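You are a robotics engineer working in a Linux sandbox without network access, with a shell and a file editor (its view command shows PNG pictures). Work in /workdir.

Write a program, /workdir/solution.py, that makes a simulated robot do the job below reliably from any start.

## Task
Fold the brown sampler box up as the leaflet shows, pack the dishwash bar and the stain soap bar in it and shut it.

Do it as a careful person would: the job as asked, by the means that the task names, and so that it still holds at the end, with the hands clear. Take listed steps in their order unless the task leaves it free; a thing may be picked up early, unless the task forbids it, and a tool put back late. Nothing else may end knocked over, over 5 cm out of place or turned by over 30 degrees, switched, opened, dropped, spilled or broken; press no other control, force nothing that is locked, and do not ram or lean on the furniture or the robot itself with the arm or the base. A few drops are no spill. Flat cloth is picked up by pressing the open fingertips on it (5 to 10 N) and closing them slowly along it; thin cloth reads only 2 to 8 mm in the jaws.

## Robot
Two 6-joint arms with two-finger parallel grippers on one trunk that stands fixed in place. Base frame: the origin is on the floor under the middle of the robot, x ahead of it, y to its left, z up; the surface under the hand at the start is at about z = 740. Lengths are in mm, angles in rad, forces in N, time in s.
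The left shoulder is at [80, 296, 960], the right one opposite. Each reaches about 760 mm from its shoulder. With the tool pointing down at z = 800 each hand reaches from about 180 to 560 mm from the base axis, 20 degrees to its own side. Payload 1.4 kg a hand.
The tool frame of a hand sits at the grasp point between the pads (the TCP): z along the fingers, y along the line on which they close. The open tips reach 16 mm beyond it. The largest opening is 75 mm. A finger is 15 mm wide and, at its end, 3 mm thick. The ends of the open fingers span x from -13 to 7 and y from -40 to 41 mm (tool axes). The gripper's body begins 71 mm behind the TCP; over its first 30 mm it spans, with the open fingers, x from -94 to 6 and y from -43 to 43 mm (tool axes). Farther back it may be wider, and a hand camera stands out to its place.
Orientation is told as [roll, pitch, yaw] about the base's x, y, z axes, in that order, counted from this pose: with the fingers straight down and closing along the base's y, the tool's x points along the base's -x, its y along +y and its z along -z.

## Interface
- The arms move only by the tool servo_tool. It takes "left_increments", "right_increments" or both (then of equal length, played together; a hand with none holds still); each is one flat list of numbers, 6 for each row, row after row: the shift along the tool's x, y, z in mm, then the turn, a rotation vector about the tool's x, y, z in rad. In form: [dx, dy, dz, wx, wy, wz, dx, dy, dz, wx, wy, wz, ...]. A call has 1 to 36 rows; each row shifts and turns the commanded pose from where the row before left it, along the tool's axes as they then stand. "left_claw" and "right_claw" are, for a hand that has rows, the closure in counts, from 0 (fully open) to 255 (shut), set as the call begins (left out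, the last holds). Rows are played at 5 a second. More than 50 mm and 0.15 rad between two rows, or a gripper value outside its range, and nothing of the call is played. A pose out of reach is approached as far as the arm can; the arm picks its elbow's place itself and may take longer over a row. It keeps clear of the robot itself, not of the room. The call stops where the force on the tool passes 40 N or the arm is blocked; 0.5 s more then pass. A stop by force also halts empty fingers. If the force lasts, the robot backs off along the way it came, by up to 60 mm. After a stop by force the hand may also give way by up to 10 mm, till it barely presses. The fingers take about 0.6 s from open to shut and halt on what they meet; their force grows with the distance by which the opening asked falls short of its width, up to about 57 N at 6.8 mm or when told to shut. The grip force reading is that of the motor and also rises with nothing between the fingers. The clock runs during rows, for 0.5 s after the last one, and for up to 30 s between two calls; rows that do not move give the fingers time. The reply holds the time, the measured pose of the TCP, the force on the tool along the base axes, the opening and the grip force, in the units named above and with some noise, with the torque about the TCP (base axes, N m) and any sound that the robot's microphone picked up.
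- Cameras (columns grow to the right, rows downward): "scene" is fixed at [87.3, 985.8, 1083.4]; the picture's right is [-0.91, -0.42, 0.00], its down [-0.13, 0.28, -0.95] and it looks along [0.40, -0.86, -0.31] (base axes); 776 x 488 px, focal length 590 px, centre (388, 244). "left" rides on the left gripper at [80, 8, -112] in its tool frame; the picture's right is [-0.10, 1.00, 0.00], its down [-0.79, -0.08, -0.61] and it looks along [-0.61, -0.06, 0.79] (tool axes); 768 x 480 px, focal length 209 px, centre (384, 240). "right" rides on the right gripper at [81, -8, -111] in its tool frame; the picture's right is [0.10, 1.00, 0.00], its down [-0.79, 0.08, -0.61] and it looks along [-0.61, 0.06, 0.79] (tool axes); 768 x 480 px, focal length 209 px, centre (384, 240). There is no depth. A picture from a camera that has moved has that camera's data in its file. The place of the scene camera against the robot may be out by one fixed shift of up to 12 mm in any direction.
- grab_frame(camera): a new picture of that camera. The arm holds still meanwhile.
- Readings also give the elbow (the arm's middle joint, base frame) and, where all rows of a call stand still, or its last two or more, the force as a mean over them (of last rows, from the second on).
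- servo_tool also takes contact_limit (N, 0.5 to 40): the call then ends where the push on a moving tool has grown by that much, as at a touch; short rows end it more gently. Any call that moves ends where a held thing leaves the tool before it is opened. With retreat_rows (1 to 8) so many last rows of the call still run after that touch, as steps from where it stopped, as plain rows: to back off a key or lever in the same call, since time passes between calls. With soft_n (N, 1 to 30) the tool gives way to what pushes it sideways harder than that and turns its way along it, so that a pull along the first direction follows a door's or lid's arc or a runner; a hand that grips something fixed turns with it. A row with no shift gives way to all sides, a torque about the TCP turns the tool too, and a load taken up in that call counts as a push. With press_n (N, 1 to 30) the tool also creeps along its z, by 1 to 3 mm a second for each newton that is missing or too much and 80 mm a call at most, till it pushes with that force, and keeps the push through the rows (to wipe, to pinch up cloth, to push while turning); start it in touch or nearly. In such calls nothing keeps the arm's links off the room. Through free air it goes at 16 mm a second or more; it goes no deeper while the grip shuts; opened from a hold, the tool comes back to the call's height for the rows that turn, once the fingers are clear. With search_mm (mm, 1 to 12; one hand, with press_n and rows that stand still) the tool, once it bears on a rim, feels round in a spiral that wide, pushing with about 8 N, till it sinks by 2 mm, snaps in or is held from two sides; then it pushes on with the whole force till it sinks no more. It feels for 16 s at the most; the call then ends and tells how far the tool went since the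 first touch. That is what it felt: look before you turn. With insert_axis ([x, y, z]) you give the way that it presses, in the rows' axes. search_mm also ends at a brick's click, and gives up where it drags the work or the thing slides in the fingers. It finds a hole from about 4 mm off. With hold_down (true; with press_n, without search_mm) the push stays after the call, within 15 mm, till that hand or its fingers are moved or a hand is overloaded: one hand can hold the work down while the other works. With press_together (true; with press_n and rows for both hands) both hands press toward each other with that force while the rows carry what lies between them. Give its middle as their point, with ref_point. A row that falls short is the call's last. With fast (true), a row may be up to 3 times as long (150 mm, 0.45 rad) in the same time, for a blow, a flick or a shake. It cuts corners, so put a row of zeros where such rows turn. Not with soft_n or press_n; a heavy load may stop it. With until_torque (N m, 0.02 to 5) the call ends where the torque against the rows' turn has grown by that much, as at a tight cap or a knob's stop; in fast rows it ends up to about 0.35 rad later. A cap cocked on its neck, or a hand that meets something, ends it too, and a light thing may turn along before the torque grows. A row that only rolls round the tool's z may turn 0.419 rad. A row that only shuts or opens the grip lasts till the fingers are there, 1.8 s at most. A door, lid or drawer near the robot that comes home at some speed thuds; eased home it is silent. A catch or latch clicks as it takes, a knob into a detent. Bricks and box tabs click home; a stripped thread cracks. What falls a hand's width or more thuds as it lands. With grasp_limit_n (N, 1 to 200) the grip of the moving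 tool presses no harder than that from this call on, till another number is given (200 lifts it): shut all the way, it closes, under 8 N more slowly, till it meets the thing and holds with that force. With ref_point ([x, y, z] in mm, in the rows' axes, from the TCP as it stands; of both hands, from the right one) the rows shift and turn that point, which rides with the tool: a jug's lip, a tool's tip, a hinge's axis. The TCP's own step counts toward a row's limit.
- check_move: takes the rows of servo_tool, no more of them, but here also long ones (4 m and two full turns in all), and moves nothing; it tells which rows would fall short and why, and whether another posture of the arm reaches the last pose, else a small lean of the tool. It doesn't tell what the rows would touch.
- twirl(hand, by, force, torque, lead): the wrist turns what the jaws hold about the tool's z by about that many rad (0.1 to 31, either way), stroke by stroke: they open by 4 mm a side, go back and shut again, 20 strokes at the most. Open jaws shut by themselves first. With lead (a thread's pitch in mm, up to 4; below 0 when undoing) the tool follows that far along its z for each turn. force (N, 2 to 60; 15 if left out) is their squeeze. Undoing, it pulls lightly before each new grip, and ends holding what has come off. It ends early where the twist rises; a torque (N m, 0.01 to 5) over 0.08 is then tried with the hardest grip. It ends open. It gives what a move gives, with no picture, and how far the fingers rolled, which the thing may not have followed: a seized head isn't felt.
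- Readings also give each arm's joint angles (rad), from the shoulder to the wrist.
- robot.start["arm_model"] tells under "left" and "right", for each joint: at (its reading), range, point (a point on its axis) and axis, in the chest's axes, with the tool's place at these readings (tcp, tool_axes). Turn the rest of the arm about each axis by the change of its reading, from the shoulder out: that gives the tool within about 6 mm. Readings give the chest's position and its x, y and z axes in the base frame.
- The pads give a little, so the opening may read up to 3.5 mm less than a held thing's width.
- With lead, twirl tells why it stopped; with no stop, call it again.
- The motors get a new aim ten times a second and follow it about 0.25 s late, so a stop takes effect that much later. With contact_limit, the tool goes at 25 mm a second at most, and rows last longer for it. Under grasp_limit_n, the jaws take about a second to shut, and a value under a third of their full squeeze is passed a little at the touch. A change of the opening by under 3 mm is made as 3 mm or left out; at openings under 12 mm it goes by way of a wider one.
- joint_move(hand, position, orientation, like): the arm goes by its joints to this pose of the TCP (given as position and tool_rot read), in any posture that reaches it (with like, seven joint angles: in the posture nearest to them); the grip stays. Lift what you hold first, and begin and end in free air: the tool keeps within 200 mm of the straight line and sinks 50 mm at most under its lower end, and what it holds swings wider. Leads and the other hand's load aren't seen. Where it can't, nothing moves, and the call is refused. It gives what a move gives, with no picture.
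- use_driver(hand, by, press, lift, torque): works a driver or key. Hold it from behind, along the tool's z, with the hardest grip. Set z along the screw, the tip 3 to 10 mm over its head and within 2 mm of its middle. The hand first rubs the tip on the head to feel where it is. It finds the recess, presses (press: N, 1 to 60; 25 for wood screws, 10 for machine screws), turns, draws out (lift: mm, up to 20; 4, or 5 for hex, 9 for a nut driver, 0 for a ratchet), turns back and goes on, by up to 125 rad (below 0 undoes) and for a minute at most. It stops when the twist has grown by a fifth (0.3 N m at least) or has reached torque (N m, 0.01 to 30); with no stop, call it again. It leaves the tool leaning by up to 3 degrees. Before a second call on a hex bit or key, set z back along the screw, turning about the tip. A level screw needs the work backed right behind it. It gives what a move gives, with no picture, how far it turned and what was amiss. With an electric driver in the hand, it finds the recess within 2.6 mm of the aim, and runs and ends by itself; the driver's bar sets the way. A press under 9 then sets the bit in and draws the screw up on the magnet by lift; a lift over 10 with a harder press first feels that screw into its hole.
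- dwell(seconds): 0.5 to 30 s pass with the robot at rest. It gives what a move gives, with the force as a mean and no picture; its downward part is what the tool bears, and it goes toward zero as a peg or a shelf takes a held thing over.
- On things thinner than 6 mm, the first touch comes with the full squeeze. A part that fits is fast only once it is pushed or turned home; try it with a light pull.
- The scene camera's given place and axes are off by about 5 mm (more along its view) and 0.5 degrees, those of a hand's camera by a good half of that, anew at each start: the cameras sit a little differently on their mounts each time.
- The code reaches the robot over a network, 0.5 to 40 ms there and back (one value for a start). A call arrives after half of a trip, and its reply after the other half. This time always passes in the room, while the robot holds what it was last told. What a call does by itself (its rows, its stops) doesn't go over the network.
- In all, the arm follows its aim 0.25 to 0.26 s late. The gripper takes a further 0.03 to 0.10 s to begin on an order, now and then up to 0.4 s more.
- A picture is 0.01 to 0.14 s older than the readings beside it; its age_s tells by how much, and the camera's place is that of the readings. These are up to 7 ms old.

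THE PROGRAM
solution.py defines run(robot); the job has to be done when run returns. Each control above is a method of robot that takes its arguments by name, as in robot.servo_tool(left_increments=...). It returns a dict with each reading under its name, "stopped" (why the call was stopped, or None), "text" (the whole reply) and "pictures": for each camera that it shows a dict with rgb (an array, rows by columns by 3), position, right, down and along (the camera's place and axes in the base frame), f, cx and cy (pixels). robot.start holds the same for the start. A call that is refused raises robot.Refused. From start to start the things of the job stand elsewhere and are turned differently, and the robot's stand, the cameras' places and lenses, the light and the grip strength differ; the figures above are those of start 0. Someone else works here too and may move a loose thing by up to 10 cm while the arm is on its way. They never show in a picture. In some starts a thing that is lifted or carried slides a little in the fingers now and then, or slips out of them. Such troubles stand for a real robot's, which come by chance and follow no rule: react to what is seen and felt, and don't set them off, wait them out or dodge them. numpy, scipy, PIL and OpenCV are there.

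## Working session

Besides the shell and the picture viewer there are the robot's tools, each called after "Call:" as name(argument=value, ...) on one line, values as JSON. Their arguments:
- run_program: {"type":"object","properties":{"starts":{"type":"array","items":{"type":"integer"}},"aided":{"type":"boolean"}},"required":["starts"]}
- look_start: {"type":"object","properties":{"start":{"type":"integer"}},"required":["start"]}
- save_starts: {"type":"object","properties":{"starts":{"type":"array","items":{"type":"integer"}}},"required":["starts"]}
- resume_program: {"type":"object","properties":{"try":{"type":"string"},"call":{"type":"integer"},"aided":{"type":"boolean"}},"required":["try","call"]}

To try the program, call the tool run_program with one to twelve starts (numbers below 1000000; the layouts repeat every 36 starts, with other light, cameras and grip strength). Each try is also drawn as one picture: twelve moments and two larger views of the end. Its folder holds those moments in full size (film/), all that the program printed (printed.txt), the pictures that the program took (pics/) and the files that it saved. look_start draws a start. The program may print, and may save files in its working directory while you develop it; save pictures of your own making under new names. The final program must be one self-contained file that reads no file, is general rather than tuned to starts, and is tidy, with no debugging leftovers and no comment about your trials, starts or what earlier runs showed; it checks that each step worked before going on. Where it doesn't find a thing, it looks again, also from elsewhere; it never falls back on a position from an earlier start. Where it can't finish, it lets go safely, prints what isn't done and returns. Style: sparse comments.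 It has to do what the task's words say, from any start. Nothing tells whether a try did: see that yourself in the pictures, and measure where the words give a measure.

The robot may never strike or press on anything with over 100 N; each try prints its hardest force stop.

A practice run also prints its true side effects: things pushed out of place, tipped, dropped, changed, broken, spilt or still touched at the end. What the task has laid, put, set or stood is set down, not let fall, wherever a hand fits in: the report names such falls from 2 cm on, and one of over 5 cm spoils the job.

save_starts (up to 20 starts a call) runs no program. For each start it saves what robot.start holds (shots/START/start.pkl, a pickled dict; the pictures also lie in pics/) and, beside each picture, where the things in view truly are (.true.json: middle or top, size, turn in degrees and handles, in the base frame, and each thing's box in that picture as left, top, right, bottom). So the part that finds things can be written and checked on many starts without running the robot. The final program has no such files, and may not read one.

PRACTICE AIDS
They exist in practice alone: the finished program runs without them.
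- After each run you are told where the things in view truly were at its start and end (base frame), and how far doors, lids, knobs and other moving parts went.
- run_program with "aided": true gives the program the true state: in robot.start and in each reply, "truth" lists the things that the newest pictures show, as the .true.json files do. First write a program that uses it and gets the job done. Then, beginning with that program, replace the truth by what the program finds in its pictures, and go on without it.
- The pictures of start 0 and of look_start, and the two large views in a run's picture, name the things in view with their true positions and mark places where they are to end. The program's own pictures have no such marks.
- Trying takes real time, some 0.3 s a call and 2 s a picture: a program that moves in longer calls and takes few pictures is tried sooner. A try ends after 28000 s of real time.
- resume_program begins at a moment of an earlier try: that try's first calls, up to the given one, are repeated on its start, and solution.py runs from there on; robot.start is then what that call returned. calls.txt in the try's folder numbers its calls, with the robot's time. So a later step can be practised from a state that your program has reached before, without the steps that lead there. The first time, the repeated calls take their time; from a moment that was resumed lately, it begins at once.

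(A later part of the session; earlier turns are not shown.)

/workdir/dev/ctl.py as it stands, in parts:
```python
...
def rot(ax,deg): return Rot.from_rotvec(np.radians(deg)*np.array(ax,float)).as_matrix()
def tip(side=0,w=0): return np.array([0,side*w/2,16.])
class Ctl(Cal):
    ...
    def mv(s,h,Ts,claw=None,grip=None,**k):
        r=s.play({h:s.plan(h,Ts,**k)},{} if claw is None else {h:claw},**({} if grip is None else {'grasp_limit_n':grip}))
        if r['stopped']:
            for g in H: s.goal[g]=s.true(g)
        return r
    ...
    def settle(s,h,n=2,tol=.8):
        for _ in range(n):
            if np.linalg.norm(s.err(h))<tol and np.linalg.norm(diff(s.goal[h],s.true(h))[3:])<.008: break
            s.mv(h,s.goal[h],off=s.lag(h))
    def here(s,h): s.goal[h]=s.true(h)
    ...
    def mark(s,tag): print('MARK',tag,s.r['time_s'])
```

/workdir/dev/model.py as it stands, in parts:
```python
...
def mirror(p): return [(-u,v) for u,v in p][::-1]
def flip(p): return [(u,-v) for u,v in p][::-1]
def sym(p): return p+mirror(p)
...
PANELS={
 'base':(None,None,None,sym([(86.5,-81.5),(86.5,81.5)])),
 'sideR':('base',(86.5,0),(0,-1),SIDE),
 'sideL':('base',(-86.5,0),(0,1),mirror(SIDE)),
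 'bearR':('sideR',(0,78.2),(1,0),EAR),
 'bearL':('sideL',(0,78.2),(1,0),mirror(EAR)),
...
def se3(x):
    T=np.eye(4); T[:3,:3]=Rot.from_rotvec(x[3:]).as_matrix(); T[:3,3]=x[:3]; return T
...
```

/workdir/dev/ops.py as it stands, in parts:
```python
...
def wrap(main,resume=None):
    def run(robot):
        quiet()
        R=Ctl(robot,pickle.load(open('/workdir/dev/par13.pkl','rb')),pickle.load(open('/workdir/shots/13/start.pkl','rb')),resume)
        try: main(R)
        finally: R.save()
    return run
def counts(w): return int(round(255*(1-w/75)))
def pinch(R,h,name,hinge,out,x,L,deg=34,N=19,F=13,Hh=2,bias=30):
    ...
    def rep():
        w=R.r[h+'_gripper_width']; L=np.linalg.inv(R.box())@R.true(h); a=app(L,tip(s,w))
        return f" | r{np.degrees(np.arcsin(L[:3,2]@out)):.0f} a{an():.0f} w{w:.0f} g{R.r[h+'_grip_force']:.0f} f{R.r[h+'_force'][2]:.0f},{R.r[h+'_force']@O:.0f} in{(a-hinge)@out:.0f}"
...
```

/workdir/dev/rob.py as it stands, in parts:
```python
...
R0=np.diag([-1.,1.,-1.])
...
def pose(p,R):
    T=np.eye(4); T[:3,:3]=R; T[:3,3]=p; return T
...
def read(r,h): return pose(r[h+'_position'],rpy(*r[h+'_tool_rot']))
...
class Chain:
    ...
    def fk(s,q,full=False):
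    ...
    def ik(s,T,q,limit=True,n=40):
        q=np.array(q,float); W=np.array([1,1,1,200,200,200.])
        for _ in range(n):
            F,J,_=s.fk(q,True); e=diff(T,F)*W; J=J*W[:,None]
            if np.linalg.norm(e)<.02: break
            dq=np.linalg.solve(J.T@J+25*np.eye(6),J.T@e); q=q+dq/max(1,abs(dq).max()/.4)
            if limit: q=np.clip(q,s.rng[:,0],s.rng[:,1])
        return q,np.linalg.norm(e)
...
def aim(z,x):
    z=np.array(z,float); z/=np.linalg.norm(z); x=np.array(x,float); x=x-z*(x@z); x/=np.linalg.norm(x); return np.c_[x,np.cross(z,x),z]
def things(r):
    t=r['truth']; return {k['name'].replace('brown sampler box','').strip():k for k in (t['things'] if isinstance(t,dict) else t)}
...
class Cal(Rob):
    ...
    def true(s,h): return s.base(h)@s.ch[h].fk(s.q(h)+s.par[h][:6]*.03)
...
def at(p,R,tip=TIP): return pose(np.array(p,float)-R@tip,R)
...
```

```bash
cd /workdir; cat > dev/mock.py <<'E'
"""Offline stand-in for the robot and the box, to design motions."""
import sys; sys.path.insert(0,'/workdir/dev')
import mujoco as mj, pickle, numpy as np, cv2
from scipy.spatial import ConvexHull
from rob import Chain,pose,rpy,R0,H,read,se3,app,Rot,PANELS,sym,mirror,flip
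START=pickle.load(open('/workdir/shots/13/start.pkl','rb'))
LONG=dict(sideR='right side',sideL='left side',bearR='right back ear',bearL='left back ear',fearR='right front ear',fearL='left front ear',front='front wall',top='wall top',inner='inner wall',back='back wall',lid='lid',wingR='right lid wing',wingL='left lid wing',flap='lid flap')
LEN=dict(side=156,bear=54,fear=54,fron=173,top=170,inne=170,back=173,lid=164,wing=144,flap=159)
POLY={n:p[3] for n,p in PANELS.items()}
EAR=[(90,78.2),(142.8,78.2),(142.8,118),(134.5,138.5),(90,138.5)]
SIDE=[(86.5,-78.2),(143,-78.2),(143,78.2),(86.5,78.2)]
POLY.update(bearR=EAR,bearL=mirror(EAR),fearR=flip(EAR),fearL=flip(mirror(EAR)),inner=sym([(82,-202.5),(84.5,-146.4)]),sideR=[(86.5,-78.2),(145,-78.2),(145,78.2),(86.5,78.2)],flap=sym([(79.5,292.6),(66.7,342.8)]))
KP=np.array([280,280,280,17,15,15.]); KD=np.array([14,14,12,.9,.7,.6]); FR=np.array([.8,1.1,.9,.17,.14,.12])
def s_(a,k=1): return ' '.join(f'{x*k:.6g}' for x in np.ravel(a))
def rod(a,b,r):
    a=np.array(a,float); b=np.array(b,float); d=(b-a)/np.linalg.norm(b-a); e=np.cross(d,[.3,.5,.8]); e/=np.linalg.norm(e); f=np.cross(d,e)
    return [c+r*(np.cos(t)*e+np.sin(t)*f) for c in (a,b) for t in np.arange(10)*np.pi/5]
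def blk(x,y,z): return [(a,b,c) for a in x for b in y for c in z]
class Sim:
    class Refused(Exception): pass
    def __init__(s,box=(400,100,0),sets={},bars=((325,-253,169),(450,-267,138)),seed=None,edge=215,mu=.7,k=.55,muc=.45,arms=None):
        rg=np.random.default_rng(seed or 0); nz=0 if seed is None else 1; s.rg=rg; s.nz=nz
        s.ch={h:Chain(START,h) for h in H}; s.mesh=[]; A=[]
        def G(V,name,col,ex=''):
            V=np.array(V,float); s.mesh.append((V,ConvexHull(V),col,name)); A.append(f'<mesh name="{name}" vertex="{s_(V,1e-3)}"/>')
            return f'<geom name="{name}" type="mesh" mesh="{name}" {ex}/>'
        mu*=1+nz*rg.uniform(-.12,.12); k*=1+nz*rg.uniform(-.15,.15); W=''; act=''; eq=''
        s.mesh.append((np.array(blk((edge,900),(-600,900),(720,740)),float),ConvexHull(blk((edge,900),(-600,900),(720,740))),(150,180,165),None))
        W+=f'<geom name="table" type="box" pos="{(edge+1200)/2e3} 0 .69" size="{(1200-edge)/2e3} 1.5 .05" friction=".45" conaffinity="15" contype="0"/>'
        W+='<body name="plat">'+G(blk((-200,140),(-420,420),(820,850)),'platform',(70,70,80),'contype="0" conaffinity="4"')+'</body>'
        for ih,h in enumerate(H):
            c=s.ch[h]; ct=f'contype="{1+ih}" conaffinity="{2-ih+4}" friction="{mu}" density="500"'; col=((90,90,130),(130,90,90))[ih]
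            off=nz*rg.normal(0,1,3)*[1.2,1.2,.8]; prev=-off; x=''
            for i in range(6):
                x+=f'<body name="{h}{i}" pos="{s_(c.pt[i]-prev,1e-3)}" gravcomp="1"><joint name="{h}{i}" axis="{s_(c.ax[i])}" armature="{.05 if i<3 else .004}" damping="{KD[i]}" frictionloss="{FR[i]*(1+nz*rg.uniform(-.25,.25))}" solreffriction=".004 1" solimpfriction=".999 .9999 .001"/>'
                x+=G(rod([0,0,0],c.pt[i+1]-c.pt[i],(30,32,27,28,27)[i]),f'{h}_link{i}',col,ct if i>1 else 'contype="0" conaffinity="0" density="500"') if i<5 else '<inertial pos="0 0 0" mass=".05" diaginertia="1e-5 1e-5 1e-5"/>'
                prev=c.pt[i]; act+=f'<position name="{h}{i}" joint="{h}{i}" kp="{KP[i]}"/>'
            Rt=c.T0[:3,:3]@Rot.from_rotvec(nz*rg.normal(0,.008,3)).as_matrix()
            x+=f'<body name="{h}" pos="{s_(c.T0[:3,3]-prev,1e-3)}" quat="{s_(np.roll(Rot.from_matrix(Rt).as_quat(),1))}" gravcomp="1">'
            for a in np.eye(3): x+=f'<joint type="slide" axis="{s_(a)}" stiffness="7000" damping="120"/>'
            x+=G(blk((-88,0),(-48,48),(-81,-62)),h+'_plate',col,ct)+G(rod([-45,0,-80],[-45,0,-175],29),h+'_motor',col,ct)+G(blk((-16,98),(-12,12),(-132,-108)),h+'_cam',col,ct)
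            for g,sg in (('p',1),('m',-1)):
                x+=f'<body name="{h}{g}" gravcomp="1"><joint name="{h}{g}" type="slide" axis="0 {sg} 0" armature=".5" damping="20" range="0 .0376" solreflimit=".004 1"/>'
                for j,lv in enumerate((((16,-8,3),(-32,-46,16.5)),((-32,-46,16.5),(-52,-82,22)),((-52,-94,23),(-60,-94,23)))):
                    x+=G([(a,sg*b,z) for z,x0,t in lv for a in (x0,7) for b in (0.02,t)],f'{h}_{g}{j}',tuple(np.array(col)*.75),ct)
                x+='</body>'; act+=f'<motor name="{h}{g}" joint="{h}{g}"/>'
            eq+=f'<joint joint1="{h}p" joint2="{h}m" solref=".004 1" solimp=".99 .999 .001"/>'
            W+=x+'</body>'*7
        def panel(n):
            par,piv,ax,_=PANELS[n]; x=f'<body name="{n}">'
            if par is None: x=f'<body name="base" pos="{box[0]/1e3} {box[1]/1e3} .7415" euler="0 0 {np.radians(box[2])}"><freejoint name="base"/>'
            else: x+=f'<joint name="{n}" pos="{s_([*piv,0],1e-3)}" axis="{s_([*ax,0])}" armature="3e-5" damping=".004" stiffness="{k*LEN[n[:4]]/156}" range="-3 3.05" solreflimit=".004 1"/>'
            x+=G([(u,v,z) for u,v in POLY[n] for z in (-1.5,1.5)],n,(205,165,120),f'density="200" contype="4" conaffinity="7" friction="{muc}"')
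            return x+''.join(panel(m) for m in PANELS if PANELS[m][0]==n)+'</body>'
        W+=panel('base')
        for i,b in enumerate(bars):
            W+=f'<body name="bar{i}" pos="{b[0]/1e3} {b[1]/1e3} .749" euler="0 0 {np.radians(b[2])}"><freejoint/>'+G(blk((-44,44),(-26,26),(-9,9)),f'bar{i}',((60,160,70),(60,110,200))[i],'density="1100" contype="4" conaffinity="7" friction=".45"')+'</body>'
        s.m=m=mj.MjModel.from_xml_string(f'<mujoco><compiler angle="radian"/><option timestep=".002" integrator="implicitfast" cone="elliptic" impratio="20" iterations="40" tolerance="1e-6"/><default><geom solref=".005 1" solimp=".99 .998 .001"/></default><asset>{"".join(A)}</asset><worldbody>{W}</worldbody><equality>{eq}</equality><actuator>{act}</actuator><contact><exclude body1="front" body2="inner"/></contact></mujoco>')
        s.d=d=mj.MjData(m); ad=lambda n:m.joint(n).qposadr[0]
        s.qa={h:[ad(f'{h}{i}') for i in range(6)] for h in H}; s.ga={h:ad(h+'p') for h in H}; s.ca={h:m.actuator(h+'0').id for h in H}
        s.ha=np.array([ad(n) for n in LONG]); s.set=np.radians([sets.get(n,0.) for n in LONG]); d.qpos[s.ha]=s.set; s.peak=s.set/.6+np.radians(15)*(s.set>0); s.hj=[m.joint(n).id for n in LONG]
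        s.qc={h:s.ch[h].at.copy() for h in H}
        for h,T in (arms or {}).items(): s.qc[h]=s.ch[h].ik(T,s.qc[h],n=200)[0]
        for h in H: d.qpos[s.qa[h]]=s.qc[h]-s.ch[h].at; d.qpos[[ad(h+'p'),ad(h+'m')]]=.0375
        s.cmd={h:s.ch[h].fk(s.qc[h]) for h in H}; s.w={h:75. for h in H}; s.wt=dict(s.w); s.lim={h:57. for h in H}; s.gf={h:0 for h in H}
        s.locked=False; s.film=[]; s.hits={}; s.rec=None; s.t_rec=0; s.sound=None
        s.run(.2); s.start=s.reply(None); s.start.update({k:START[k] for k in ('arm_model','chest position','chest axes')})
    def q(s,h): return s.d.qpos[s.qa[h]]+s.ch[h].at
    def wrench(s,h):
        J=s.ch[h].fk(s.q(h),True)[1].copy(); J[:3]/=1000
        v=s.d.qvel[s.m.joint(h+'0').dofadr[0]+np.arange(6)]
        return -np.linalg.solve(J@J.T+1e-5*np.eye(6),J@(KP*(s.qc[h]-s.q(h))-KD*v))
    def run(s,T,to=None):
        d=s.d; n=max(1,round(T/.02)); q0=dict(s.qc)
        for i in range(n):
            for h in H:
                if to and h in to: s.qc[h]=q0[h]+(to[h]-q0[h])*(i+1)/n
                d.ctrl[s.ca[h]:s.ca[h]+6]=s.qc[h]-s.ch[h].at
            for j in range(5):
                for h in H:
                    w=d.qpos[s.ga[h]]*2e3; sp=.5 if s.lim[h]>56 else .3
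                    s.w[h]=np.clip(s.w[h]+np.clip((s.wt[h] or -7)-s.w[h],-sp,sp),w-s.lim[h]/8.4,w+6.8)
                    s.gf[h]=8.4*(w-s.w[h]); d.ctrl[s.ca[h]+6:s.ca[h]+8]=-s.gf[h]
                mj.mj_step(s.m,d,2)
                th=d.qpos[s.ha]; y=np.radians(15)
                up=.6*(th-y); dn=.6*(th+y)
                tgt=np.where(up>s.set,up,np.where(th<s.set-y-abs(s.set)*2/3,np.where(s.set>0,np.maximum(3*(th+y),dn),dn),s.set))
                s.set=s.set+(tgt-s.set)*.1; s.m.qpos_spring[s.ha]=s.set
                if s.locked: s.m.qpos_spring[s.ha[6:9]]=np.pi/2
                elif abs(np.degrees(th[6])-90)<7 and np.degrees(th[6:9].sum())>265: s.locked=True; s.sound='click'; s.m.jnt_stiffness[s.hj[6:9]]=4
            if i%3==0:
                f=np.zeros(6)
                for k in range(d.ncon):
                    a,b=sorted(s.m.geom(int(g)).name for g in d.contact.geom[k])
                    if '_' in a+b and a[:6]!=b[:6]:
                        mj.mj_contactForce(s.m,d,k,f); s.hits[a,b]=max(s.hits.get((a,b),0),f[0])
            if s.rec and d.time>=s.t_rec: s.snap(f'{d.time:.1f}'); s.t_rec=d.time+s.rec
    def touched(s,thr=.5):
        t=' '.join(f"{a.replace('left_','L').replace('right_','R')}/{b.replace('left_','L').replace('right_','R')}:{f:.0f}" for (a,b),f in s.hits.items() if f>thr); s.hits={}; return t
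    def body(s,n): b=s.d.body(n); return pose(b.xpos*1e3,b.xmat.reshape(3,3))
    def angles(s): return dict(zip(LONG,np.degrees(s.d.qpos[s.ha])))
    def reply(s,stop,text=''):
        r=dict(stopped=stop,text=text,time_s=s.d.time,pictures={},sound=s.sound); s.sound=None
        for h in H:
            T=s.ch[h].fk(s.q(h)); w=s.wrench(h)
            r.update({h+'_position':list(T[:3,3]),h+'_tool_rot':list(Rot.from_matrix(T[:3,:3]@R0).as_euler('xyz')),h+'_force':list(w[:3]),h+'_torque':list(w[3:]),h+'_gripper_width':round(s.d.qpos[s.ga[h]]*2e3,1),h+'_grip_force':max(0,s.gf[h]),h+'_joint angles':list(np.insert(s.q(h),2,0))})
        B=s.body('base'); r['truth']=[dict(name='brown sampler box',centre=list(B[:3,3].round(1)),yaw=round(np.degrees(np.arctan2(B[1,0],B[0,0])),1),tilt=round(np.degrees(np.arccos(min(1,B[2,2])))))]+[dict(name='brown sampler box '+LONG[n],now=a) for n,a in s.angles().items()]
        for i,n in enumerate(('dishwash bar','stain soap bar')):
            B=s.body(f'bar{i}'); r['truth'].append(dict(name=n,centre=list(B[:3,3].round(1)),yaw=round(np.degrees(np.arctan2(B[1,0],B[0,0])),1),tilt=round(np.degrees(np.arccos(min(1,B[2,2]))))))
        return r
    def servo_tool(s,**k):
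        rw={h:np.reshape(k[h+'_increments'],(-1,6)) for h in H if h+'_increments' in k}; stop=None; text=''
        for h in rw:
            assert len(rw[h])<=36 and np.linalg.norm(rw[h][:,:3],axis=1).max()<=50 and np.linalg.norm(rw[h][:,3:],axis=1).max()<=.15
            if h+'_claw' in k: s.wt[h]=75*(1-k[h+'_claw']/255)
            if 'grasp_limit_n' in k: s.lim[h]=min(57,k['grasp_limit_n'])
        for i in range(len(rw[h])):
            to={}
            for h in rw:
                s.cmd[h]=s.cmd[h]@se3(rw[h][i]); to[h],e=s.ch[h].ik(s.cmd[h],s.qc[h])
                if e>2: text=f'{h} short by {e:.0f} {to[h].round(2)}'
            s.run(.2,to)
            if any(np.linalg.norm(s.wrench(h)[:3])>40 for h in rw):
                stop='force limit'
                for h in H: s.qc[h]=s.q(h); s.cmd[h]=s.ch[h].fk(s.qc[h])
            if stop or text: break
        s.run(.3)
        if text:
            for h in rw: s.cmd[h]=s.ch[h].fk(s.q(h))
        return s.reply(stop,text)
    def dwell(s,seconds): s.run(min(seconds,.5)); return s.reply(None)
    def grab_frame(s,camera): r=s.reply(None); r['pictures']={camera:None}; return r
    def snap(s,tag=''): s.film.append((tag,s.d.xpos.copy(),s.d.xmat.copy()))
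    def draw(s,fr,az,el,c,span,n):
        tag,xp,xm=fr; a,e=np.radians([az,el]); f=-np.array([np.cos(a)*np.cos(e),np.sin(a)*np.cos(e),np.sin(e)]); r=np.array([-np.sin(a),np.cos(a),0]); M=np.array([r,np.cross(f,r),f])
        hh=int(n*.8); im=np.full((hh,n,3),245,'u1'); zb=np.full((hh,n),1e9); idb=np.zeros((hh,n),int); k=0
        for V,hull,col,name in s.mesh:
            R=np.eye(3); t=0
            if name: b=s.m.geom(name).bodyid[0]; R=xm[b].reshape(3,3); t=xp[b]*1e3
            P=(V@R.T+t-c)@M.T*(n/span)+[n/2,hh*.68,0]; N=hull.equations[:,:3]@R.T@M.T; k+=1
            for tri,nn in zip(hull.simplices,N):
                if nn[2]>-1e-3: continue
                p=P[tri]; x0,y0=np.clip(p[:,:2].min(0).astype(int),0,[n,hh]); x1,y1=np.clip(p[:,:2].max(0).astype(int)+2,0,[n,hh])
                if x1<=x0 or y1<=y0: continue
                mk=np.zeros((y1-y0,x1-x0),'u1'); cv2.fillConvexPoly(mk,((p[:,:2]-[x0,y0])*16).astype('i4'),1,shift=4)
                Y,X=np.mgrid[y0:y1,x0:x1]; z=np.clip(p[0,2]-((X-p[0,0])*nn[0]+(Y-p[0,1])*nn[1])/nn[2],p[:,2].min(),p[:,2].max()); mk=(mk>0)&(z<zb[y0:y1,x0:x1])
                zb[y0:y1,x0:x1][mk]=z[mk]; idb[y0:y1,x0:x1][mk]=k; im[y0:y1,x0:x1][mk]=np.clip(np.array(col)*(.8+.4*(nn@[-.4,-.7,-.5])),0,255)
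        ed=(idb!=np.roll(idb,1,0))|(idb!=np.roll(idb,1,1)); im[ed]=im[ed]*.55; cv2.putText(im,tag,(3,13),0,.45,(200,0,0),1); return im
    def sheet(s,views=((0,25),),c=None,span=420,n=300,cols=4,pick=None,path='/workdir/dev/v.png'):
        fs=s.film if pick is None else [s.film[int(i)] for i in np.linspace(0,len(s.film)-1,pick)]; b=s.m.body('base').id
        ims=[s.draw(f,az,el,f[1][b]*1e3+(0 if c is None else np.array(c)@f[2][b].reshape(3,3).T),span,n) for f in fs for az,el in views]
        ims+=[ims[0]*0]*(-len(ims)%cols); cv2.imwrite(path,np.vstack([np.hstack(ims[i:i+cols]) for i in range(0,len(ims),cols)])[...,::-1])
E
cat > /tmp/t1.py <<'E'
import sys,time; sys.path.insert(0,'/workdir/dev')
from mock import *; from ops import *
S=Sim(box=(390,115,4)); R=Ctl(S,{h:np.zeros(18) for h in H})
R.box=lambda:S.body('base')@pose([0,0,-1.5],np.eye(3))
t=time.time(); S.rec=1.
for k in range(2): pinch(R,'left','right side',U*86.5+[0,30,0],U,V,58.5); print(S.touched())
print(time.time()-t,S.d.time); S.sheet(((90,15),),pick=12)
E
python /tmp/t1.py
```

```text
right side  | r-2 a1 w65 g13 f16,2 in-7 | r31 a32 w54 g13 f15,14 in2 set 9.8 [-7.9 -1.2]
Lp0/table:7 base/Lm0:20 Lp0/sideR:20 Lm0/sideR:20
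right side  | r-2 a11 w57 g13 f16,-0 in0 | r32 a45 w54 g13 f18,12 in1 set 17.6 [-8.3 -2.1]
Lp0/table:7 base/Lm0:19 Lp0/sideR:21 Lm0/sideR:22
3.096374273300171 19.400000000000126
```

View /workdir/dev/v.png

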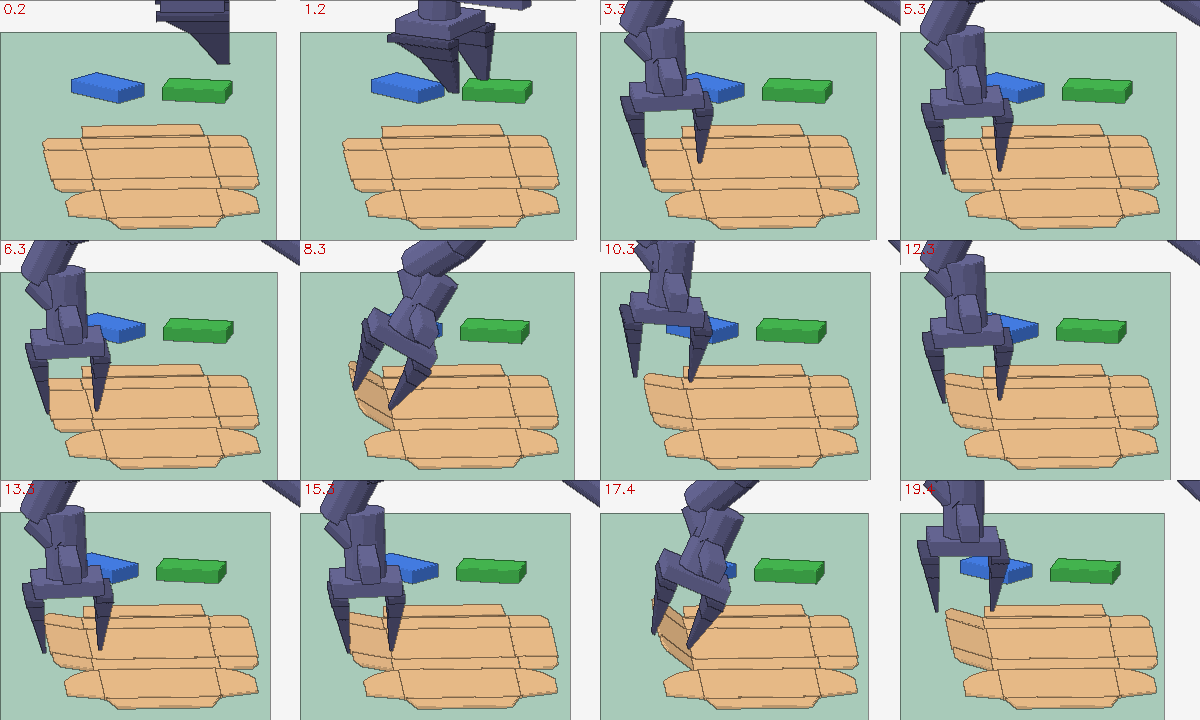

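```bash
cd /workdir; cat > /tmp/t2.py <<'E'
import sys; sys.path.insert(0,'/workdir/dev')
from ctl import *
st=pickle.load(open('/workdir/shots/13/start.pkl','rb')); ch=Chain(st,'left')
# max tilt by tip azimuth relative to radial (0 = tip pointing away), tip at z=770, closing direction along the tilt
print('az  '+' '.join(f'{a:7d}' for a in range(0,181,15)))
for r in (180,220,260,300,340,380,420,460,500):
    row=[]
    for az in range(0,181,15):
        d=rot(Z,az)@U; out=[]
        for sg in (1,-1):
            M=aim(-Z,sg*np.cross(Z,d)); q=np.array([0,.5,1.5,1.3,1.57,0]); best=-1
            for t in range(0,86,3):
                T=at([60+r,300,765],rot(np.cross(Z,d),-t)@M); q,e=ch.ik(T,q,n=100)
                m=min((q-ch.rng[:,0]).min(),(ch.rng[:,1]-q).min())
                if e<1 and m>.05 and q[2]>.35: best=t
                elif best>=0: break
            out.append(best)
        row.append(f'{out[0]:3d}/{out[1]:3d}')
    print(r,' '.join(row))
E
python /tmp/t2.py
```

```text
az        0      15      30      45      60      75      90     105     120     135     150     165     180
180  18/ 18  24/ 15  84/ 12  84/ -1  84/ -1  84/ -1  81/ -1  75/ 84  69/ 75  63/ 69  60/ 63  60/ 60  60/ 60
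220  27/ 27  33/ 21  84/ 18  84/ -1  84/ -1  84/ -1  78/ -1  69/ 78  63/ 69  57/ 63  54/ 57  51/ 54  51/ 51
260  36/ 36  45/ 30  72/ 15  84/ -1  84/ -1  81/ -1  75/ -1  66/ 72  57/ 63  51/ 57  48/ 51  45/ 48  45/ 45
300  48/ 48  57/ 42  72/ 12  84/ -1  84/ -1  81/ -1  72/ -1  60/ 69  51/ 57  45/ 48  39/ 45  39/ 39  39/ 39
340  54/ 54  60/ 54  72/  9  84/ -1  84/ -1  81/ -1  66/ -1  54/ -1  45/ -1  36/ 42  33/ 36  33/ 33  33/ 33
380  60/ 60  63/ 57  75/  6  84/ -1  84/ -1  78/ -1  63/ -1  48/ -1  36/ -1  30/ -1  27/ 30  24/ 27  27/ 27
420  63/ 63  69/ 63  75/  3  84/ -1  84/ -1  78/ -1  57/ -1  36/ -1  27/ -1  21/ -1  18/ 24  18/ 21  18/ 18
460  66/ 66  72/ 66  78/  0  84/ 78  84/ -1  75/ -1  39/ -1  18/ -1  12/ -1  12/ -1   9/ 18  12/ 15  12/ 12
500  72/ 72  75/ 72  84/ 75  -1/ 81  -1/ -1  -1/ -1  -1/ -1  -1/ -1  -1/ -1  -1/ -1   0/ 12   3/  6   6/  6
```

```bash
cd /workdir; cat > dev/ops2.py <<'E'
from ctl import *
from ops import up,press,leave,drag,wrap,counts
LONG=dict(sideR='right side',sideL='left side',bearR='right back ear',bearL='left back ear',fearR='right front ear',fearL='left front ear',front='front wall',top='wall top',inner='inner wall',back='back wall',lid='lid',wingR='right lid wing',wingL='left lid wing',flap='lid flap')
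rad=np.radians
def ang(R,n): return things(R.r)[LONG[n]]['now']
def about(c,A,d): return pose(c,np.eye(3))@pose([0,0,0],rot(A,d))@pose(-np.array(c),np.eye(3))
class Flap:
    def __init__(s,name,hinge,out,L): s.name=name; s.hinge=np.array([*hinge,0.]); s.out=np.array(out,float); s.L=L; s.ax=np.cross(s.out,Z)
    def tool(s,B,sg,x,z,d,w,outer=True,lean=0):
        """pose with a finger's tip x outside the hinge, z over the table, rolled by d"""
        M=rot(s.out,lean)@aim(-Z,sg*s.ax); side=np.sign(M[:,1]@s.out)*(1 if outer else -1)
        return B@at(s.hinge+s.out*x+Z*z,rot(s.ax,d)@M,tip(side,w))
FL=dict(sideR=Flap('sideR',(86.5,10),U,58.5),sideL=Flap('sideL',(-86.5,10),-U,58.5),inner=Flap('inner',(0,-146.4),-V,57),flap=Flap('flap',(0,292.6),V,50),wingR=Flap('wingR',(82,232),U,51.3),wingL=Flap('wingL',(-82,232),-U,51.3))
def pinch(R,h,f,sg,deg=34,N=19,F=13,Hh=2,bias=30):
    B=R.box(); O=B[:3,:3]@f.out; a0=ang(R,f.name); t0=-2.3; u0=69-f.L*np.cos(rad(a0))
    P=lambda z,d=t0:f.tool(B,sg,-u0,z,d,75,False); s=-np.sign(P(0)[:3,1]@O)
    R.mv(h,[P(55),P(11+f.L*np.sin(rad(a0)))],claw=0); R.settle(h)
    R.mv(h,P(1),step=6); R.here(h)
    R.mv(h,R.goal[h],F=-Z*N,p=tip(s,bias),n=2)
    R.mv(h,R.goal[h],off=R.off[h],hold=4,claw=255,grip=F)
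    w=R.r[h+'_gripper_width']; G=R.true(h); c=app(G,tip(s,w+6)); A=B[:3,:3]@f.ax; R.here(h)
    Q=lambda d:about(c,A,d)@G
    R.mv(h,Q(8),F=-Z*N-O*Hh,p=tip(s,w),n=2)
    R.mv(h,[Q(d) for d in np.linspace(8,deg,5)[1:]],F=-Z*N-O*Hh*2,p=tip(s,w),turn=.14); a=ang(R,f.name)
    R.mv(h,up(Q(deg*.6),4),F=-Z*1); R.mv(h,up(Q(deg*.5),10),claw=0,n=2); R.mv(h,P(45,0))
    print(f'pinch {f.name} {a0:.0f}>{a:.0f} set {ang(R,f.name):.1f}',R.box()[:2,3]-B[:2,3])
    return ang(R,f.name)
def grab(R,h,f,sg,k=20,grip=200,mode=0):
    B=R.box(); s=rad(ang(R,f.name)); e=f.L*np.array([np.cos(s),np.sin(s)])+[0,1.5]; K=rad(k)
    w=min(75,e[1]/(np.tan(K)+np.tan(s))/np.cos(K)+22); x0=e[0]-e[1]*np.tan(K)
    P=lambda x,z,w:f.tool(B,sg,x,z,-k,w)
    R.mv(h,[P(e[0]+8,e[1]+30,w),P(e[0]+8,8,w)],claw=counts(w),grip=200); R.settle(h)
    R.mv(h,[P(e[0]+8,0,w),P(x0-4,0,w)],n=2); R.rep('under',h)
    d=e[1]/np.cos(K); a=np.pi/2-K; end=(f.L-d-4)*np.array([np.cos(a),np.sin(a)])
    if mode==0:
        R.mv(h,P(x0-4,0,w*.5),claw=255,grip=grip,n=2,hold=2); R.rep('bite',h)
    R.mv(h,P(*end,3),n=5,claw=255,grip=grip); R.rep('risen',h)
    R.mv(h,R.goal[h],claw=255,grip=200,hold=1); R.rep('clamped',h)
    return B,f.L-d-4
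def bend(R,h,f,sg,B,r,a):
    T=R.goal[h]; a0=90+np.degrees(np.arcsin(T[:3,2]@B[:3,:3]@f.out))
    R.mv(h,[f.tool(B,sg,r*np.cos(rad(t)),1.5+r*np.sin(rad(t)),t-90,0) for t in np.linspace(a0,a,int(abs(a-a0)/7)+2)[1:]]); R.rep('bent',h)
def mock(**k):
    from mock import Sim
    S=Sim(**k); R=Ctl(S,{h:np.zeros(18) for h in H})
    def box():
        B=S.body('base'); return pose([*B[:2,3],740],rot(Z,np.degrees(np.arctan2(B[1,0],B[0,0]))))
    R.box=box; return S,R
E
cat > /tmp/t1.py <<'E'
import sys,time; sys.path.insert(0,'/workdir/dev')
from ops2 import *
for s,k,mode,grip in ((18,20,0,200),(18,20,0,15),(10,20,0,15),(10,30,0,200),(18,10,0,200),(18,20,1,200)):
    S,R=mock(box=(350,100,25),sets=dict(sideR=s)); print('---',s,k,mode,grip)
    f=FL['sideR']; B,r=grab(R,'left',f,-1,k,grip,mode); bend(R,'left',f,-1,B,r,147); print(S.touched())
E
python /tmp/t1.py
```

```text
--- 18 20 0 200
under    l t5 tip [112.1  13.5   9.4] F [-17.9   2.6  -1. ] [18 -3  1] w52.1 g0 [np.float64(348.9), np.float64(99.7), np.float64(741.6)] 24.8 t0 risi=18 
bite     l t6 tip [117.5  12.6  25.1] F [  7.4  -0.  -18.2] [-7  0 18] w9.6 g57 [np.float64(339.6), np.float64(94.5), np.float64(741.5)] 24.4 t0 risi=44 
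risen    l t7 tip [100.6  12.6  35.8] F [-4.8  1.5 -2.3] [ 4 -1  2] w0.1 g57 [np.float64(341.5), np.float64(93.2), np.float64(742.0)] 25.4 t0 risi=68 
clamped  l t8 tip [99.4 13.  35.5] F [-0.1  0.2 -1.9] [-1  0  1] w-0.2 g56 [np.float64(342.7), np.float64(93.6), np.float64(742.6)] 25.1 t1 risi=67 lesi=1 
bent     l t11 tip [67.  12.5 23.3] F [ 1.   1.2 -9.7] [-2 -2 10] w-0.2 g57 [np.float64(339.0), np.float64(100.1), np.float64(746.2)] 20.7 t3 risi=142 lesi=4 ribaea=-12 rifrea=-12 bawa=1 li=-2 
Lp0/table:5 Lp0/sideR:90 Lm0/sideR:83
--- 18 20 0 15
under    l t5 tip [112.1  13.5   9.4] F [-17.9   2.6  -1. ] [18 -3  1] w52.1 g0 [np.float64(348.9), np.float64(99.7), np.float64(741.6)] 24.8 t0 risi=18 
bite     l t6 tip [123.5  10.9  10.8] F [17.7 -3.4 -6.3] [-17   3   6] w22.0 g15 [np.float64(344.2), np.float64(97.4), np.float64(741.6)] 24.2 t0 risi=25 
risen    l t7 tip [119.3  11.2  33.4] F [-15.6   3.   -0.5] [15 -3  0] w11.7 g15 [np.float64(326.4), np.float64(92.0), np.float64(745.3)] 25.3 t2 risi=40 lesi=2 bawa=-1 
clamped  l t8 tip [101.3  11.5  37.4] F [ 0.   0.3 -3.3] [-1  0  2] w1.3 g57 [np.float64(338.5), np.float64(93.7), np.float64(741.7)] 25.5 t0 risi=67 li=-1 
bent     l t11 tip [63.8 11.5 23.3] F [  1.9   1.1 -10.4] [-2  0 10] w-0.4 g57 [np.float64(340.4), np.float64(103.7), np.float64(745.0)] 20.4 t2 risi=143 lesi=2 ribaea=-13 rifrea=-13 li=-1 
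Lp0/table:5 Lp0/sideR:69 Lm0/sideR:80
--- 10 20 0 15
unreachable left [469.6 166.8 804.1] 1.3 [ 0.3  1.2  0.6  1.5  1.3 -0.9]
under    l t5 tip [120.1  13.2   8.2] F [-19.9   2.9  -1.1] [19 -3  1] w44.7 g0 [np.float64(349.2), np.float64(99.8), np.float64(741.6)] 24.9 t0 risi=10 
bite     l t6 tip [131.7  11.2   8.7] F [21.  -4.3 -4.9] [-21   4   5] w18.3 g15 [np.float64(343.7), np.float64(97.2), np.float64(741.6)] 24.1 t0 risi=15 
risen    l t7 tip [132.2  11.8  40.3] F [-16.1   3.1  -0.3] [16 -3  0] w9.7 g15 [np.float64(319.7), np.float64(87.3), np.float64(751.1)] 25.6 t6 risi=21 lesi=3 frwa=-1 bawa=-1 
clamped  l t8 tip [127.9  11.9  41.1] F [-13.    3.2  -0.5] [13 -3  1] w5.2 g57 [np.float64(322.2), np.float64(85.6), np.float64(745.1)] 25.8 t2 risi=38 lesi=1 frwa=-1 
bent     l t11 tip [109.    9.7  25. ] F [-2.6  1.3 -3.9] [ 3 -1  4] w-0.4 g56 [np.float64(296.3), np.float64(78.4), np.float64(741.6)] 23.9 t0 risi=23 
Lp0/table:5 Lp0/sideR:60 Lm0/sideR:72
--- 10 30 0 200
unreachable left [446.5 207.8 834.2] 16.2 [ 0.2  1.1  0.8  1.5  1.3 -0.8]
STOP force limit
unreachable left [509.3 163.4 775.5] 53.7 [ 0.3  1.4  0.4  1.5  1.3 -0.9]
STOP force limit
under    l t4 tip [163.6  -7.3   7.7] F [-0. -0. -0.] [-5  1  0] w39.4 g0 [np.float64(350.0), np.float64(100.0), np.float64(741.6)] 25.0 t0 risi=10 
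unreachable left [485.9 165.5 760.8] 63.8 [ 0.3  1.4  0.5  1.5  1.2 -0.9]
bite     l t5 tip [146.8  -1.3   1.1] F [11.7 -5.8 -4.9] [-13   6   5] w-0.4 g56 [np.float64(346.9), np.float64(100.3), np.float64(741.6)] 25.2 t0 risi=10 
unreachable left [462.8 163.7 765.1] 96.3 [ 0.3  1.4  0.5  1.5  1.2 -0.9]
STOP force limit
risen    l t6 tip [146.4  -1.8   1.1] F [-0. -0. -0.] [-4  1  1] w-0.4 g56 [np.float64(345.7), np.float64(99.6), np.float64(741.6)] 24.9 t0 risi=10 
clamped  l t7 tip [146.4  -1.8   1.1] F [-0. -0. -0.] [-4  1  1] w-0.4 g56 [np.float64(345.7), np.float64(99.6), np.float64(741.6)] 24.9 t0 risi=10 
bent     l t10 tip [75.5  3.6 23.3] F [-4.6  3.8  0.4] [ 3 -1  4] w-0.4 g56 [np.float64(325.4), np.float64(97.7), np.float64(741.5)] 23.8 t0 risi=10 
Lp0/table:12 Lm0/sideR:1
--- 18 10 0 200
under    l t5 tip [109.4  12.9   5.5] F [-13.    2.2   0.1] [13 -2  0] w61.5 g0 [np.float64(348.5), np.float64(99.7), np.float64(741.6)] 24.8 t0 risi=18 
bite     l t6 tip [120.6  11.7  20.4] F [  7.1   0.2 -20. ] [-7  0 20] w16.0 g57 [np.float64(340.1), np.float64(95.9), np.float64(741.6)] 23.9 t0 risi=40 
risen    l t7 tip [95.7 11.8 38.2] F [-4.1  1.2 -4.2] [ 4 -2  4] w0.1 g57 [np.float64(340.7), np.float64(94.8), np.float64(741.9)] 25.2 t0 risi=77 
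clamped  l t8 tip [94.5 12.2 36.9] F [-1.1  0.8 -2.5] [ 1 -1  2] w-0.1 g57 [np.float64(342.5), np.float64(94.9), np.float64(742.2)] 25.0 t0 risi=77 lesi=1 
bent     l t10 tip [64.3 12.5 24.1] F [  1.2   1.5 -10. ] [-2 -1 10] w-0.1 g57 [np.float64(340.0), np.float64(102.2), np.float64(746.2)] 20.3 t3 risi=143 lesi=3 ribaea=-13 rifrea=-13 li=-1 
Lp0/table:4 Lp0/sideR:89 Lm0/sideR:86
--- 18 20 1 200
under    l t5 tip [112.1  13.5   9.4] F [-17.9   2.6  -1. ] [18 -3  1] w52.1 g0 [np.float64(348.9), np.float64(99.7), np.float64(741.6)] 24.8 t0 risi=18 
risen    l t6 tip [103.5  14.5  40. ] F [-5.8  2.1 -4.5] [ 6 -2  4] w2.5 g57 [np.float64(332.9), np.float64(88.7), np.float64(741.5)] 26.3 t0 risi=66 
clamped  l t7 tip [102.3  14.7  38.8] F [-0.   0.5 -4.1] [0 0 4] w2.4 g57 [np.float64(337.4), np.float64(90.2), np.float64(741.7)] 26.1 t0 risi=67 
bent     l t10 tip [61.9 14.  24. ] F [  0.8   1.9 -10.6] [-1 -2 11] w2.6 g57 [np.float64(345.8), np.float64(98.4), np.float64(745.2)] 21.9 t2 risi=144 lesi=2 ribaea=-13 rifrea=-13 li=-1 
Lp0/table:5 Lp0/sideR:86 Lm0/sideR:91
```

```bash
cd /workdir; python - <<'E'
import re
s=open('dev/mock.py').read()
s=s.replace("centre=list(B[:3,3].round(1))","centre=B[:3,3].round().tolist()").replace("yaw=round(np.degrees(np.arctan2(B[1,0],B[0,0])),1)","yaw=round(float(np.degrees(np.arctan2(B[1,0],B[0,0]))),1)")
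open('dev/mock.py','w').write(s)
s=open('dev/ops2.py').read()
a=s.index('def grab'); b=s.index('def bend')
s=s[:a]+'''def grab(R,h,f,sg,k=15,mode=0,z0=2.5,lean=0):
    B=R.box(); s=rad(ang(R,f.name)); e=f.L*np.array([np.cos(s),np.sin(s)])+[0,1.5]; K=rad(k); z0=max(z0,e[1]-30)
    w=min(75,(e[1]-z0)/(np.tan(K)+np.tan(s))/np.cos(K)+24); x0=e[0]-(e[1]-z0)*np.tan(K)
    P=lambda x,z,w:f.tool(B,sg,x,z,-k,w,lean=lean)
    R.mv(h,[P(e[0]+7,e[1]+30,w),P(e[0]+7,z0+6,w)],claw=counts(w),grip=200); R.settle(h)
    R.mv(h,[P(e[0]+5,z0,w),P(x0-2,z0,w)],n=2); R.settle(h,1); R.rep('under',h)
    r=max(20,f.L-(e[1]-z0)/np.cos(K)-4); a=np.pi/2-K; end=r*np.array([np.cos(a),np.sin(a)])
    if mode==0:
        R.mv(h,P(x0-2,z0,w*.5),claw=255,n=2,hold=2); R.rep('bite',h)
    if mode==2:
        R.mv(h,R.goal[h],claw=255,off=R.off[h],hold=2); R.rep('bite',h)
    R.mv(h,P(*end,3),n=5,claw=255,hold=1); R.rep('risen',h)
    return B,r
'''+s[b:]+'''
def _one(a):
    import io,contextlib
    o=io.StringIO()
    with contextlib.redirect_stdout(o): r=_fn(*a)
    return str(r)+('!' if 'STOP' in o.getvalue() else '')+('u' if 'unreach' in o.getvalue() or 'SHORT' in o.getvalue() else '')
def monte(fn,cases,seeds=4):
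    import multiprocessing as mp
    global _fn; _fn=fn
    with mp.Pool(2) as p:
        res=p.map(_one,[(sd,*c) for c in cases for sd in range(1,seeds+1)],1)
    for i,c in enumerate(cases): print(c,' | '.join(res[i*seeds:(i+1)*seeds]))
'''
open('dev/ops2.py','w').write(s)
E
cat > /tmp/t1.py <<'E'
import os; os.environ['OMP_NUM_THREADS']='1'
import sys,time; sys.path.insert(0,'/workdir/dev')
from ops2 import *
def fn(seed,s,k,mode):
    S,R=mock(box=(340,100,25),sets=dict(sideR=s),seed=seed,mu=.8)
    f=FL['sideR']; B,r=grab(R,'left',f,-1,k,mode); a=ang(R,'sideR'); bend(R,'left',f,-1,B,r,147); return f"{a:.0f}>{ang(R,'sideR'):.0f}"
monte(fn,[(s,k,m) for s in (11,15,19) for k in (8,18) for m in (0,1,2)],5)
E
time python /tmp/t1.py
```

```text
(11, 8, 0) 35>21 | 34>20 | 48>27 | 48>30 | 34>20
(11, 8, 1) 11>11 | 11>11 | 11>11 | 11>11 | 11>11
(11, 8, 2) 50>31 | 26>12 | 52>33 | 56>83 | 46>26
(11, 18, 0) 18>11 | 20>11 | 30>19 | 34>24 | 21>11
(11, 18, 1) 11>11 | 11>11 | 11>11 | 22>11 | 11>11
(11, 18, 2) 11>11 | 11>11 | 24>11 | 38>26 | 32>13
(15, 8, 0) 67>120 | 74>140 | 80>142 | 80>142 | 67>132
(15, 8, 1) 15>15 | 15>15 | 15>15 | 36>20 | 15>15
(15, 8, 2) 72>139 | 66>90 | 79>144 | 79>143 | 69>136
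(15, 18, 0) 50>28 | 58>38 | 70>142 | 69>143 | 61>107
(15, 18, 1) 41>21 | 30>16 | 38>21 | 59>102 | 41>24
(15, 18, 2) 45>25 | 52>30 | 65>132 | 68>141 | 63>122
(19, 8, 0) 79>144 | 80>145 | 80>144 | 79>144 | 80>144
(19, 8, 1) 53>32 | 39>19 | 61>104 | 65>141 | 55>36
(19, 8, 2) 79>144 | 80>144 | 81>144 | 80>142 | 79>145
(19, 18, 0) 69>144 | 70>144 | 70>144 | 69>144 | 70>145
(19, 18, 1) 60>37 | 59>36 | 68>143 | 69>143 | 59>103
(19, 18, 2) 66>143 | 69>145 | 69>144 | 68>143 | 70>145
real	1m4.962s
user	2m7.606s
sys	0m0.231s
```

```bash
cd /workdir; cat >> dev/ops2.py <<'E'
def frame(x,y,yaw): return pose([x,y,738 if REAL else 740],rot(Z,yaw))
REAL=True
def carry(R,h,B0,B1,dz=3):
    L=np.linalg.inv(B0)@R.goal[h]; R.mv(h,[up(R.goal[h],dz),up(B1@L,dz),B1@L],step=20); return B1
def release(R,h,w=40):
    R.mv(h,R.goal[h],claw=counts(w),n=2); T=R.goal[h]; R.mv(h,pose(T[:3,3]-T[:3,2]*50,T[:3,:3]))
E
sed -i 's/^    from mock import Sim/    from mock import Sim\n    global REAL; REAL=False/' dev/ops2.py
cat > solution.py <<'E'
import sys; sys.path.insert(0,'/workdir/dev')
from ops2 import *
def main(R):
    h='left'
    for n,sg,at1,at2,holds in (('sideL',1,(350,110,25),(345,110,20),(0,10,30,60)),('sideR',-1,(370,110,15),(390,70,0),(30,))):
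        f=FL[n]
        for k in range(4):
            if pinch(R,h,f,sg)>16: break
        for k in range(3):
            B,r=grab(R,h,f,sg,8,0)
            if ang(R,n)>65: break
            release(R,h,75); print('again',ang(R,n))
        B=carry(R,h,B,frame(*at1)); R.rep('carried',h)
        for t in holds:
            bend(R,h,f,sg,B,r,147)
            for k in range(0,t,30): R.r=R.robot.dwell(seconds=min(30,t)); R.rep('dwelt',h)
            bend(R,h,f,sg,B,r,85)
            if len(holds)>1: R.mv(h,R.goal[h],claw=counts(25),n=3); R.rep(f'set{t}',h); R.mv(h,R.goal[h],claw=255,n=2)
        B=carry(R,h,B,frame(*at2)); release(R,h); R.rep('free',h); R.mark(n)
        R.pic('left'); R.pic('scene')
run=wrap(main)
E
cat > dev/try_mock.py <<'E'
import os; os.environ['OMP_NUM_THREADS']='1'
import sys,runpy; sys.path.insert(0,'/workdir/dev')
from ops2 import *
S,R=mock(box=(452,91,4),seed=1); S.rec=2
runpy.run_path('/workdir/solution.py')['main'](R); print(S.touched())
E
python dev/try_mock.py | cut -c1-170
```

```text
pinch sideL 0>34 set 11.2 [5.8 0.2]
pinch sideL 11>47 set 18.8 [8.9 1.2]
under    l t23 tip [-109.9   10.8    6.9] F [ 8.  -4.  -2.2] [-8  4  2] w61.5 g0 [470.0, 94.0, 742.0] 5.5 t0 lesi=19 
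bite     l t24 tip [-118.9   13.4   20.8] F [  0.3   4.5 -22.2] [-1 -4 22] w14.8 g57 [479.0, 95.0, 741.0] 5.7 t0 lesi=42 
risen    l t25 tip [-92.6  13.4  39.4] F [ 3.8 -3.4 -2.6] [-4  3  3] w0.8 g57 [477.0, 89.0, 743.0] 5.4 t1 risi=1 lesi=79 
carried  l t27 tip [-91.   14.   38.9] F [-1.6  2.2 -3.3] [ 2 -2  3] w0.2 g57 [359.0, 109.0, 746.0] 25.3 t3 risi=3 lesi=77 riliwi=2 
unreachable left [307.2 101.1 770.1] 7.1 [ 0.4  1.2  1.1  1.5  0.9 -1. ]
bent     l t29 tip [-66.6  14.3  22.7] F [ 6.9 -3.1 -9.3] [-6  2  9] w-0.2 g57 [365.0, 115.0, 746.0] 25.4 t4 risi=3 lesi=141 lebaea=-11 lefrea=-11 bawa=1 riliwi=2 
unreachable left [307.2 101.1 770.1] 7.1 [ 0.4  1.2  1.1  1.5  0.9 -1. ]
bent     l t33 tip [-86.5  14.9  37.1] F [-5.4  5.6  2.1] [ 5 -6 -2] w-0.3 g56 [349.0, 106.0, 757.0] 25.2 t7 risi=1 lesi=79 riliwi=1 
set0     l t34 tip [-90.9  17.3  37.1] F [-5.1  5.6  2.1] [ 5 -6 -2] w24.9 g0 [353.0, 107.0, 742.0] 26.0 t0 lesi=76 
unreachable left [307.2 101.1 770.1] 7.1 [ 0.4  1.2  1.1  1.5  0.9 -1. ]
bent     l t39 tip [-69.8  18.   22.4] F [ 7.6 -3.4 -9. ] [-6  3  9] w-0.2 g57 [369.0, 114.0, 747.0] 25.6 t4 risi=4 lesi=141 lebaea=-9 lefrea=-9 bawa=1 riliwi=2 
dwelt    l t39 tip [-71.2  17.4  22.2] F [ 1.2 -1.4 -6.9] [0 1 7] w-0.5 g57 [370.0, 114.0, 748.0] 25.5 t4 risi=4 lesi=140 ribaea=1 lebaea=-9 lefrea=-9 bawa=1 riliwi=2 
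unreachable left [307.2 101.1 770.1] 7.1 [ 0.4  1.2  1.1  1.5  0.9 -1. ]
bent     l t43 tip [-86.4  17.2  37.2] F [-7.1  4.9  2. ] [ 6 -5 -2] w2.4 g57 [349.0, 104.0, 757.0] 24.7 t7 risi=1 lesi=79 frwa=-1 riliwi=1 
set10    l t44 tip [-90.8  19.8  37.2] F [-6.5  4.8  1.9] [ 7 -5 -2] w25.0 g0 [354.0, 105.0, 742.0] 25.6 t0 lesi=76 
unreachable left [307.2 101.1 770.1] 7.1 [ 0.4  1.2  1.1  1.5  0.9 -1. ]
bent     l t49 tip [-69.6  20.   22.5] F [ 7.5 -3.3 -8.8] [-7  3  9] w0.2 g57 [370.0, 111.0, 747.0] 25.5 t4 risi=4 lesi=142 lebaea=-9 lefrea=-9 bawa=1 riliwi=2 
dwelt    l t49 tip [-71.1  20.   22.1] F [ 0.8 -1.3 -6.8] [-1  1  7] w-0.2 g57 [371.0, 112.0, 748.0] 25.9 t4 risi=4 lesi=140 lebaea=-10 lefrea=-9 bawa=1 riliwi=2 
unreachable left [307.2 101.1 770.1] 7.1 [ 0.4  1.2  1.1  1.5  0.9 -1. ]
bent     l t53 tip [-86.4  19.5  37.1] F [-7.  5.  2.] [ 7 -5 -2] w2.7 g57 [350.0, 102.0, 757.0] 24.9 t6 risi=1 lesi=79 bawa=-1 riliwi=1 
set30    l t54 tip [-90.9  22.   37.2] F [-6.6  4.9  1.9] [ 7 -5 -2] w25.0 g0 [355.0, 103.0, 742.0] 25.8 t0 lesi=76 
unreachable left [307.2 101.1 770.1] 7.1 [ 0.4  1.2  1.1  1.5  0.9 -1. ]
bent     l t59 tip [-68.9  22.7  21.9] F [ 7.7 -3.5 -9.1] [-7  3  9] w-0.2 g57 [371.0, 108.0, 747.0] 25.0 t4 risi=4 lesi=142 lebaea=-10 lefrea=-10 riliwi=2 
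dwelt    l t59 tip [-70.6  22.4  22.2] F [ 1.6 -1.6 -7.1] [-1  2  7] w-0.1 g57 [372.0, 110.0, 747.0] 25.8 t4 risi=4 lesi=141 lebaea=-9 lefrea=-9 bawa=1 riliwi=2 
dwelt    l t60 tip [-72.1  21.7  21.7] F [-0.2 -0.9 -6.3] [0 1 6] w-0.2 g57 [373.0, 111.0, 748.0] 25.6 t5 risi=4 lesi=139 lebaea=-9 lefrea=-9 frwa=1 bawa=1 riliwi=2 
unreachable left [307.2 101.1 770.1] 7.1 [ 0.4  1.2  1.1  1.5  0.9 -1. ]
bent     l t64 tip [-86.4  19.2  37.1] F [-6.8  5.   2.1] [ 7 -5 -2] w2.7 g57 [350.0, 102.0, 757.0] 24.8 t7 risi=1 lesi=79 frwa=-1 riliwi=1 
set60    l t64 tip [-91.   21.2  37.2] F [-6.5  4.8  1.9] [ 7 -5 -2] w25.0 g0 [354.0, 104.0, 742.0] 25.6 t0 lesi=76 
free     l t67 tip [-99.9  26.7  85.5] F [-2.3 -1.6  4.8] [ 2  2 -5] w40.0 g0 [357.0, 100.0, 742.0] 21.3 t0 lesi=76 
MARK sideL 67.40000000002432
pinch sideR -0>1 set 1.3 [3.6 0.9]
pinch sideR 1>35 set 11.6 [-8.9 -3.6]
pinch sideR 12>46 set 18.6 [-8.2 -3.6]
under    l t97 tip [109.9  12.9   6.9] F [-12.7   3.2   1.3] [12 -3 -1] w61.5 g0 [341.0, 92.0, 742.0] 19.3 t0 risi=19 lesi=76 
bite     l t98 tip [124.1  11.   20.2] F [  7.    0.1 -18. ] [-7  0 18] w15.7 g57 [334.0, 90.0, 742.0] 18.4 t0 risi=37 lesi=76 
risen    l t100 tip [94.6 11.  42.8] F [-2.3  1.4 -7.7] [ 2 -1  8] w2.5 g57 [332.0, 89.0, 742.0] 20.3 t0 risi=80 lesi=76 
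carried  l t101 tip [93.5 11.1 40.1] F [ 3.3 -0.8 -3.9] [-2  0  4] w1.6 g57 [359.0, 107.0, 742.0] 15.3 t0 risi=80 lesi=76 
bent     l t103 tip [61.  11.  26.3] F [  1.5   0.9 -11.7] [-1 -1 12] w1.6 g57 [364.0, 113.0, 746.0] 11.8 t3 risi=144 lesi=76 ribaea=-13 rifrea=-12 bawa=1 leliwi=2 
dwelt    l t103 tip [60.9 10.8 27.4] F [  1.2   0.4 -11.3] [-1  0 11] w2.5 g57 [365.0, 113.0, 747.0] 11.9 t4 risi=143 lesi=76 ribaea=-11 rifrea=-10 bawa=1 li=-1 leliwi=2 
bent     l t107 tip [88.3 10.8 38.8] F [ 9.9 -3.5 -0.4] [-9  3  1] w-0.3 g56 [371.0, 110.0, 752.0] 14.8 t6 risi=79 lesi=76 bawa=-1 li=-1 leliwi=1 
unreachable left [485.4  80.  843.8] 3.2 [ 0.5  1.2  0.4  1.5  1.5 -1. ]
free     l t110 tip [97.9  9.  88.3] F [ 52.8 -29.5  12.9] [-50  28 -12] w40.0 g0 [390.0, 69.0, 742.0] -0.9 t0 risi=77 lesi=76 
MARK sideR 110.29999999992434
base/Lp0:21 Lm0/sideL:82 Lp0/sideL:88 Lm1/sideL:18 Lp0/table:12 base/Lm0:23 Lp0/sideR:75 Lm0/sideR:83
```

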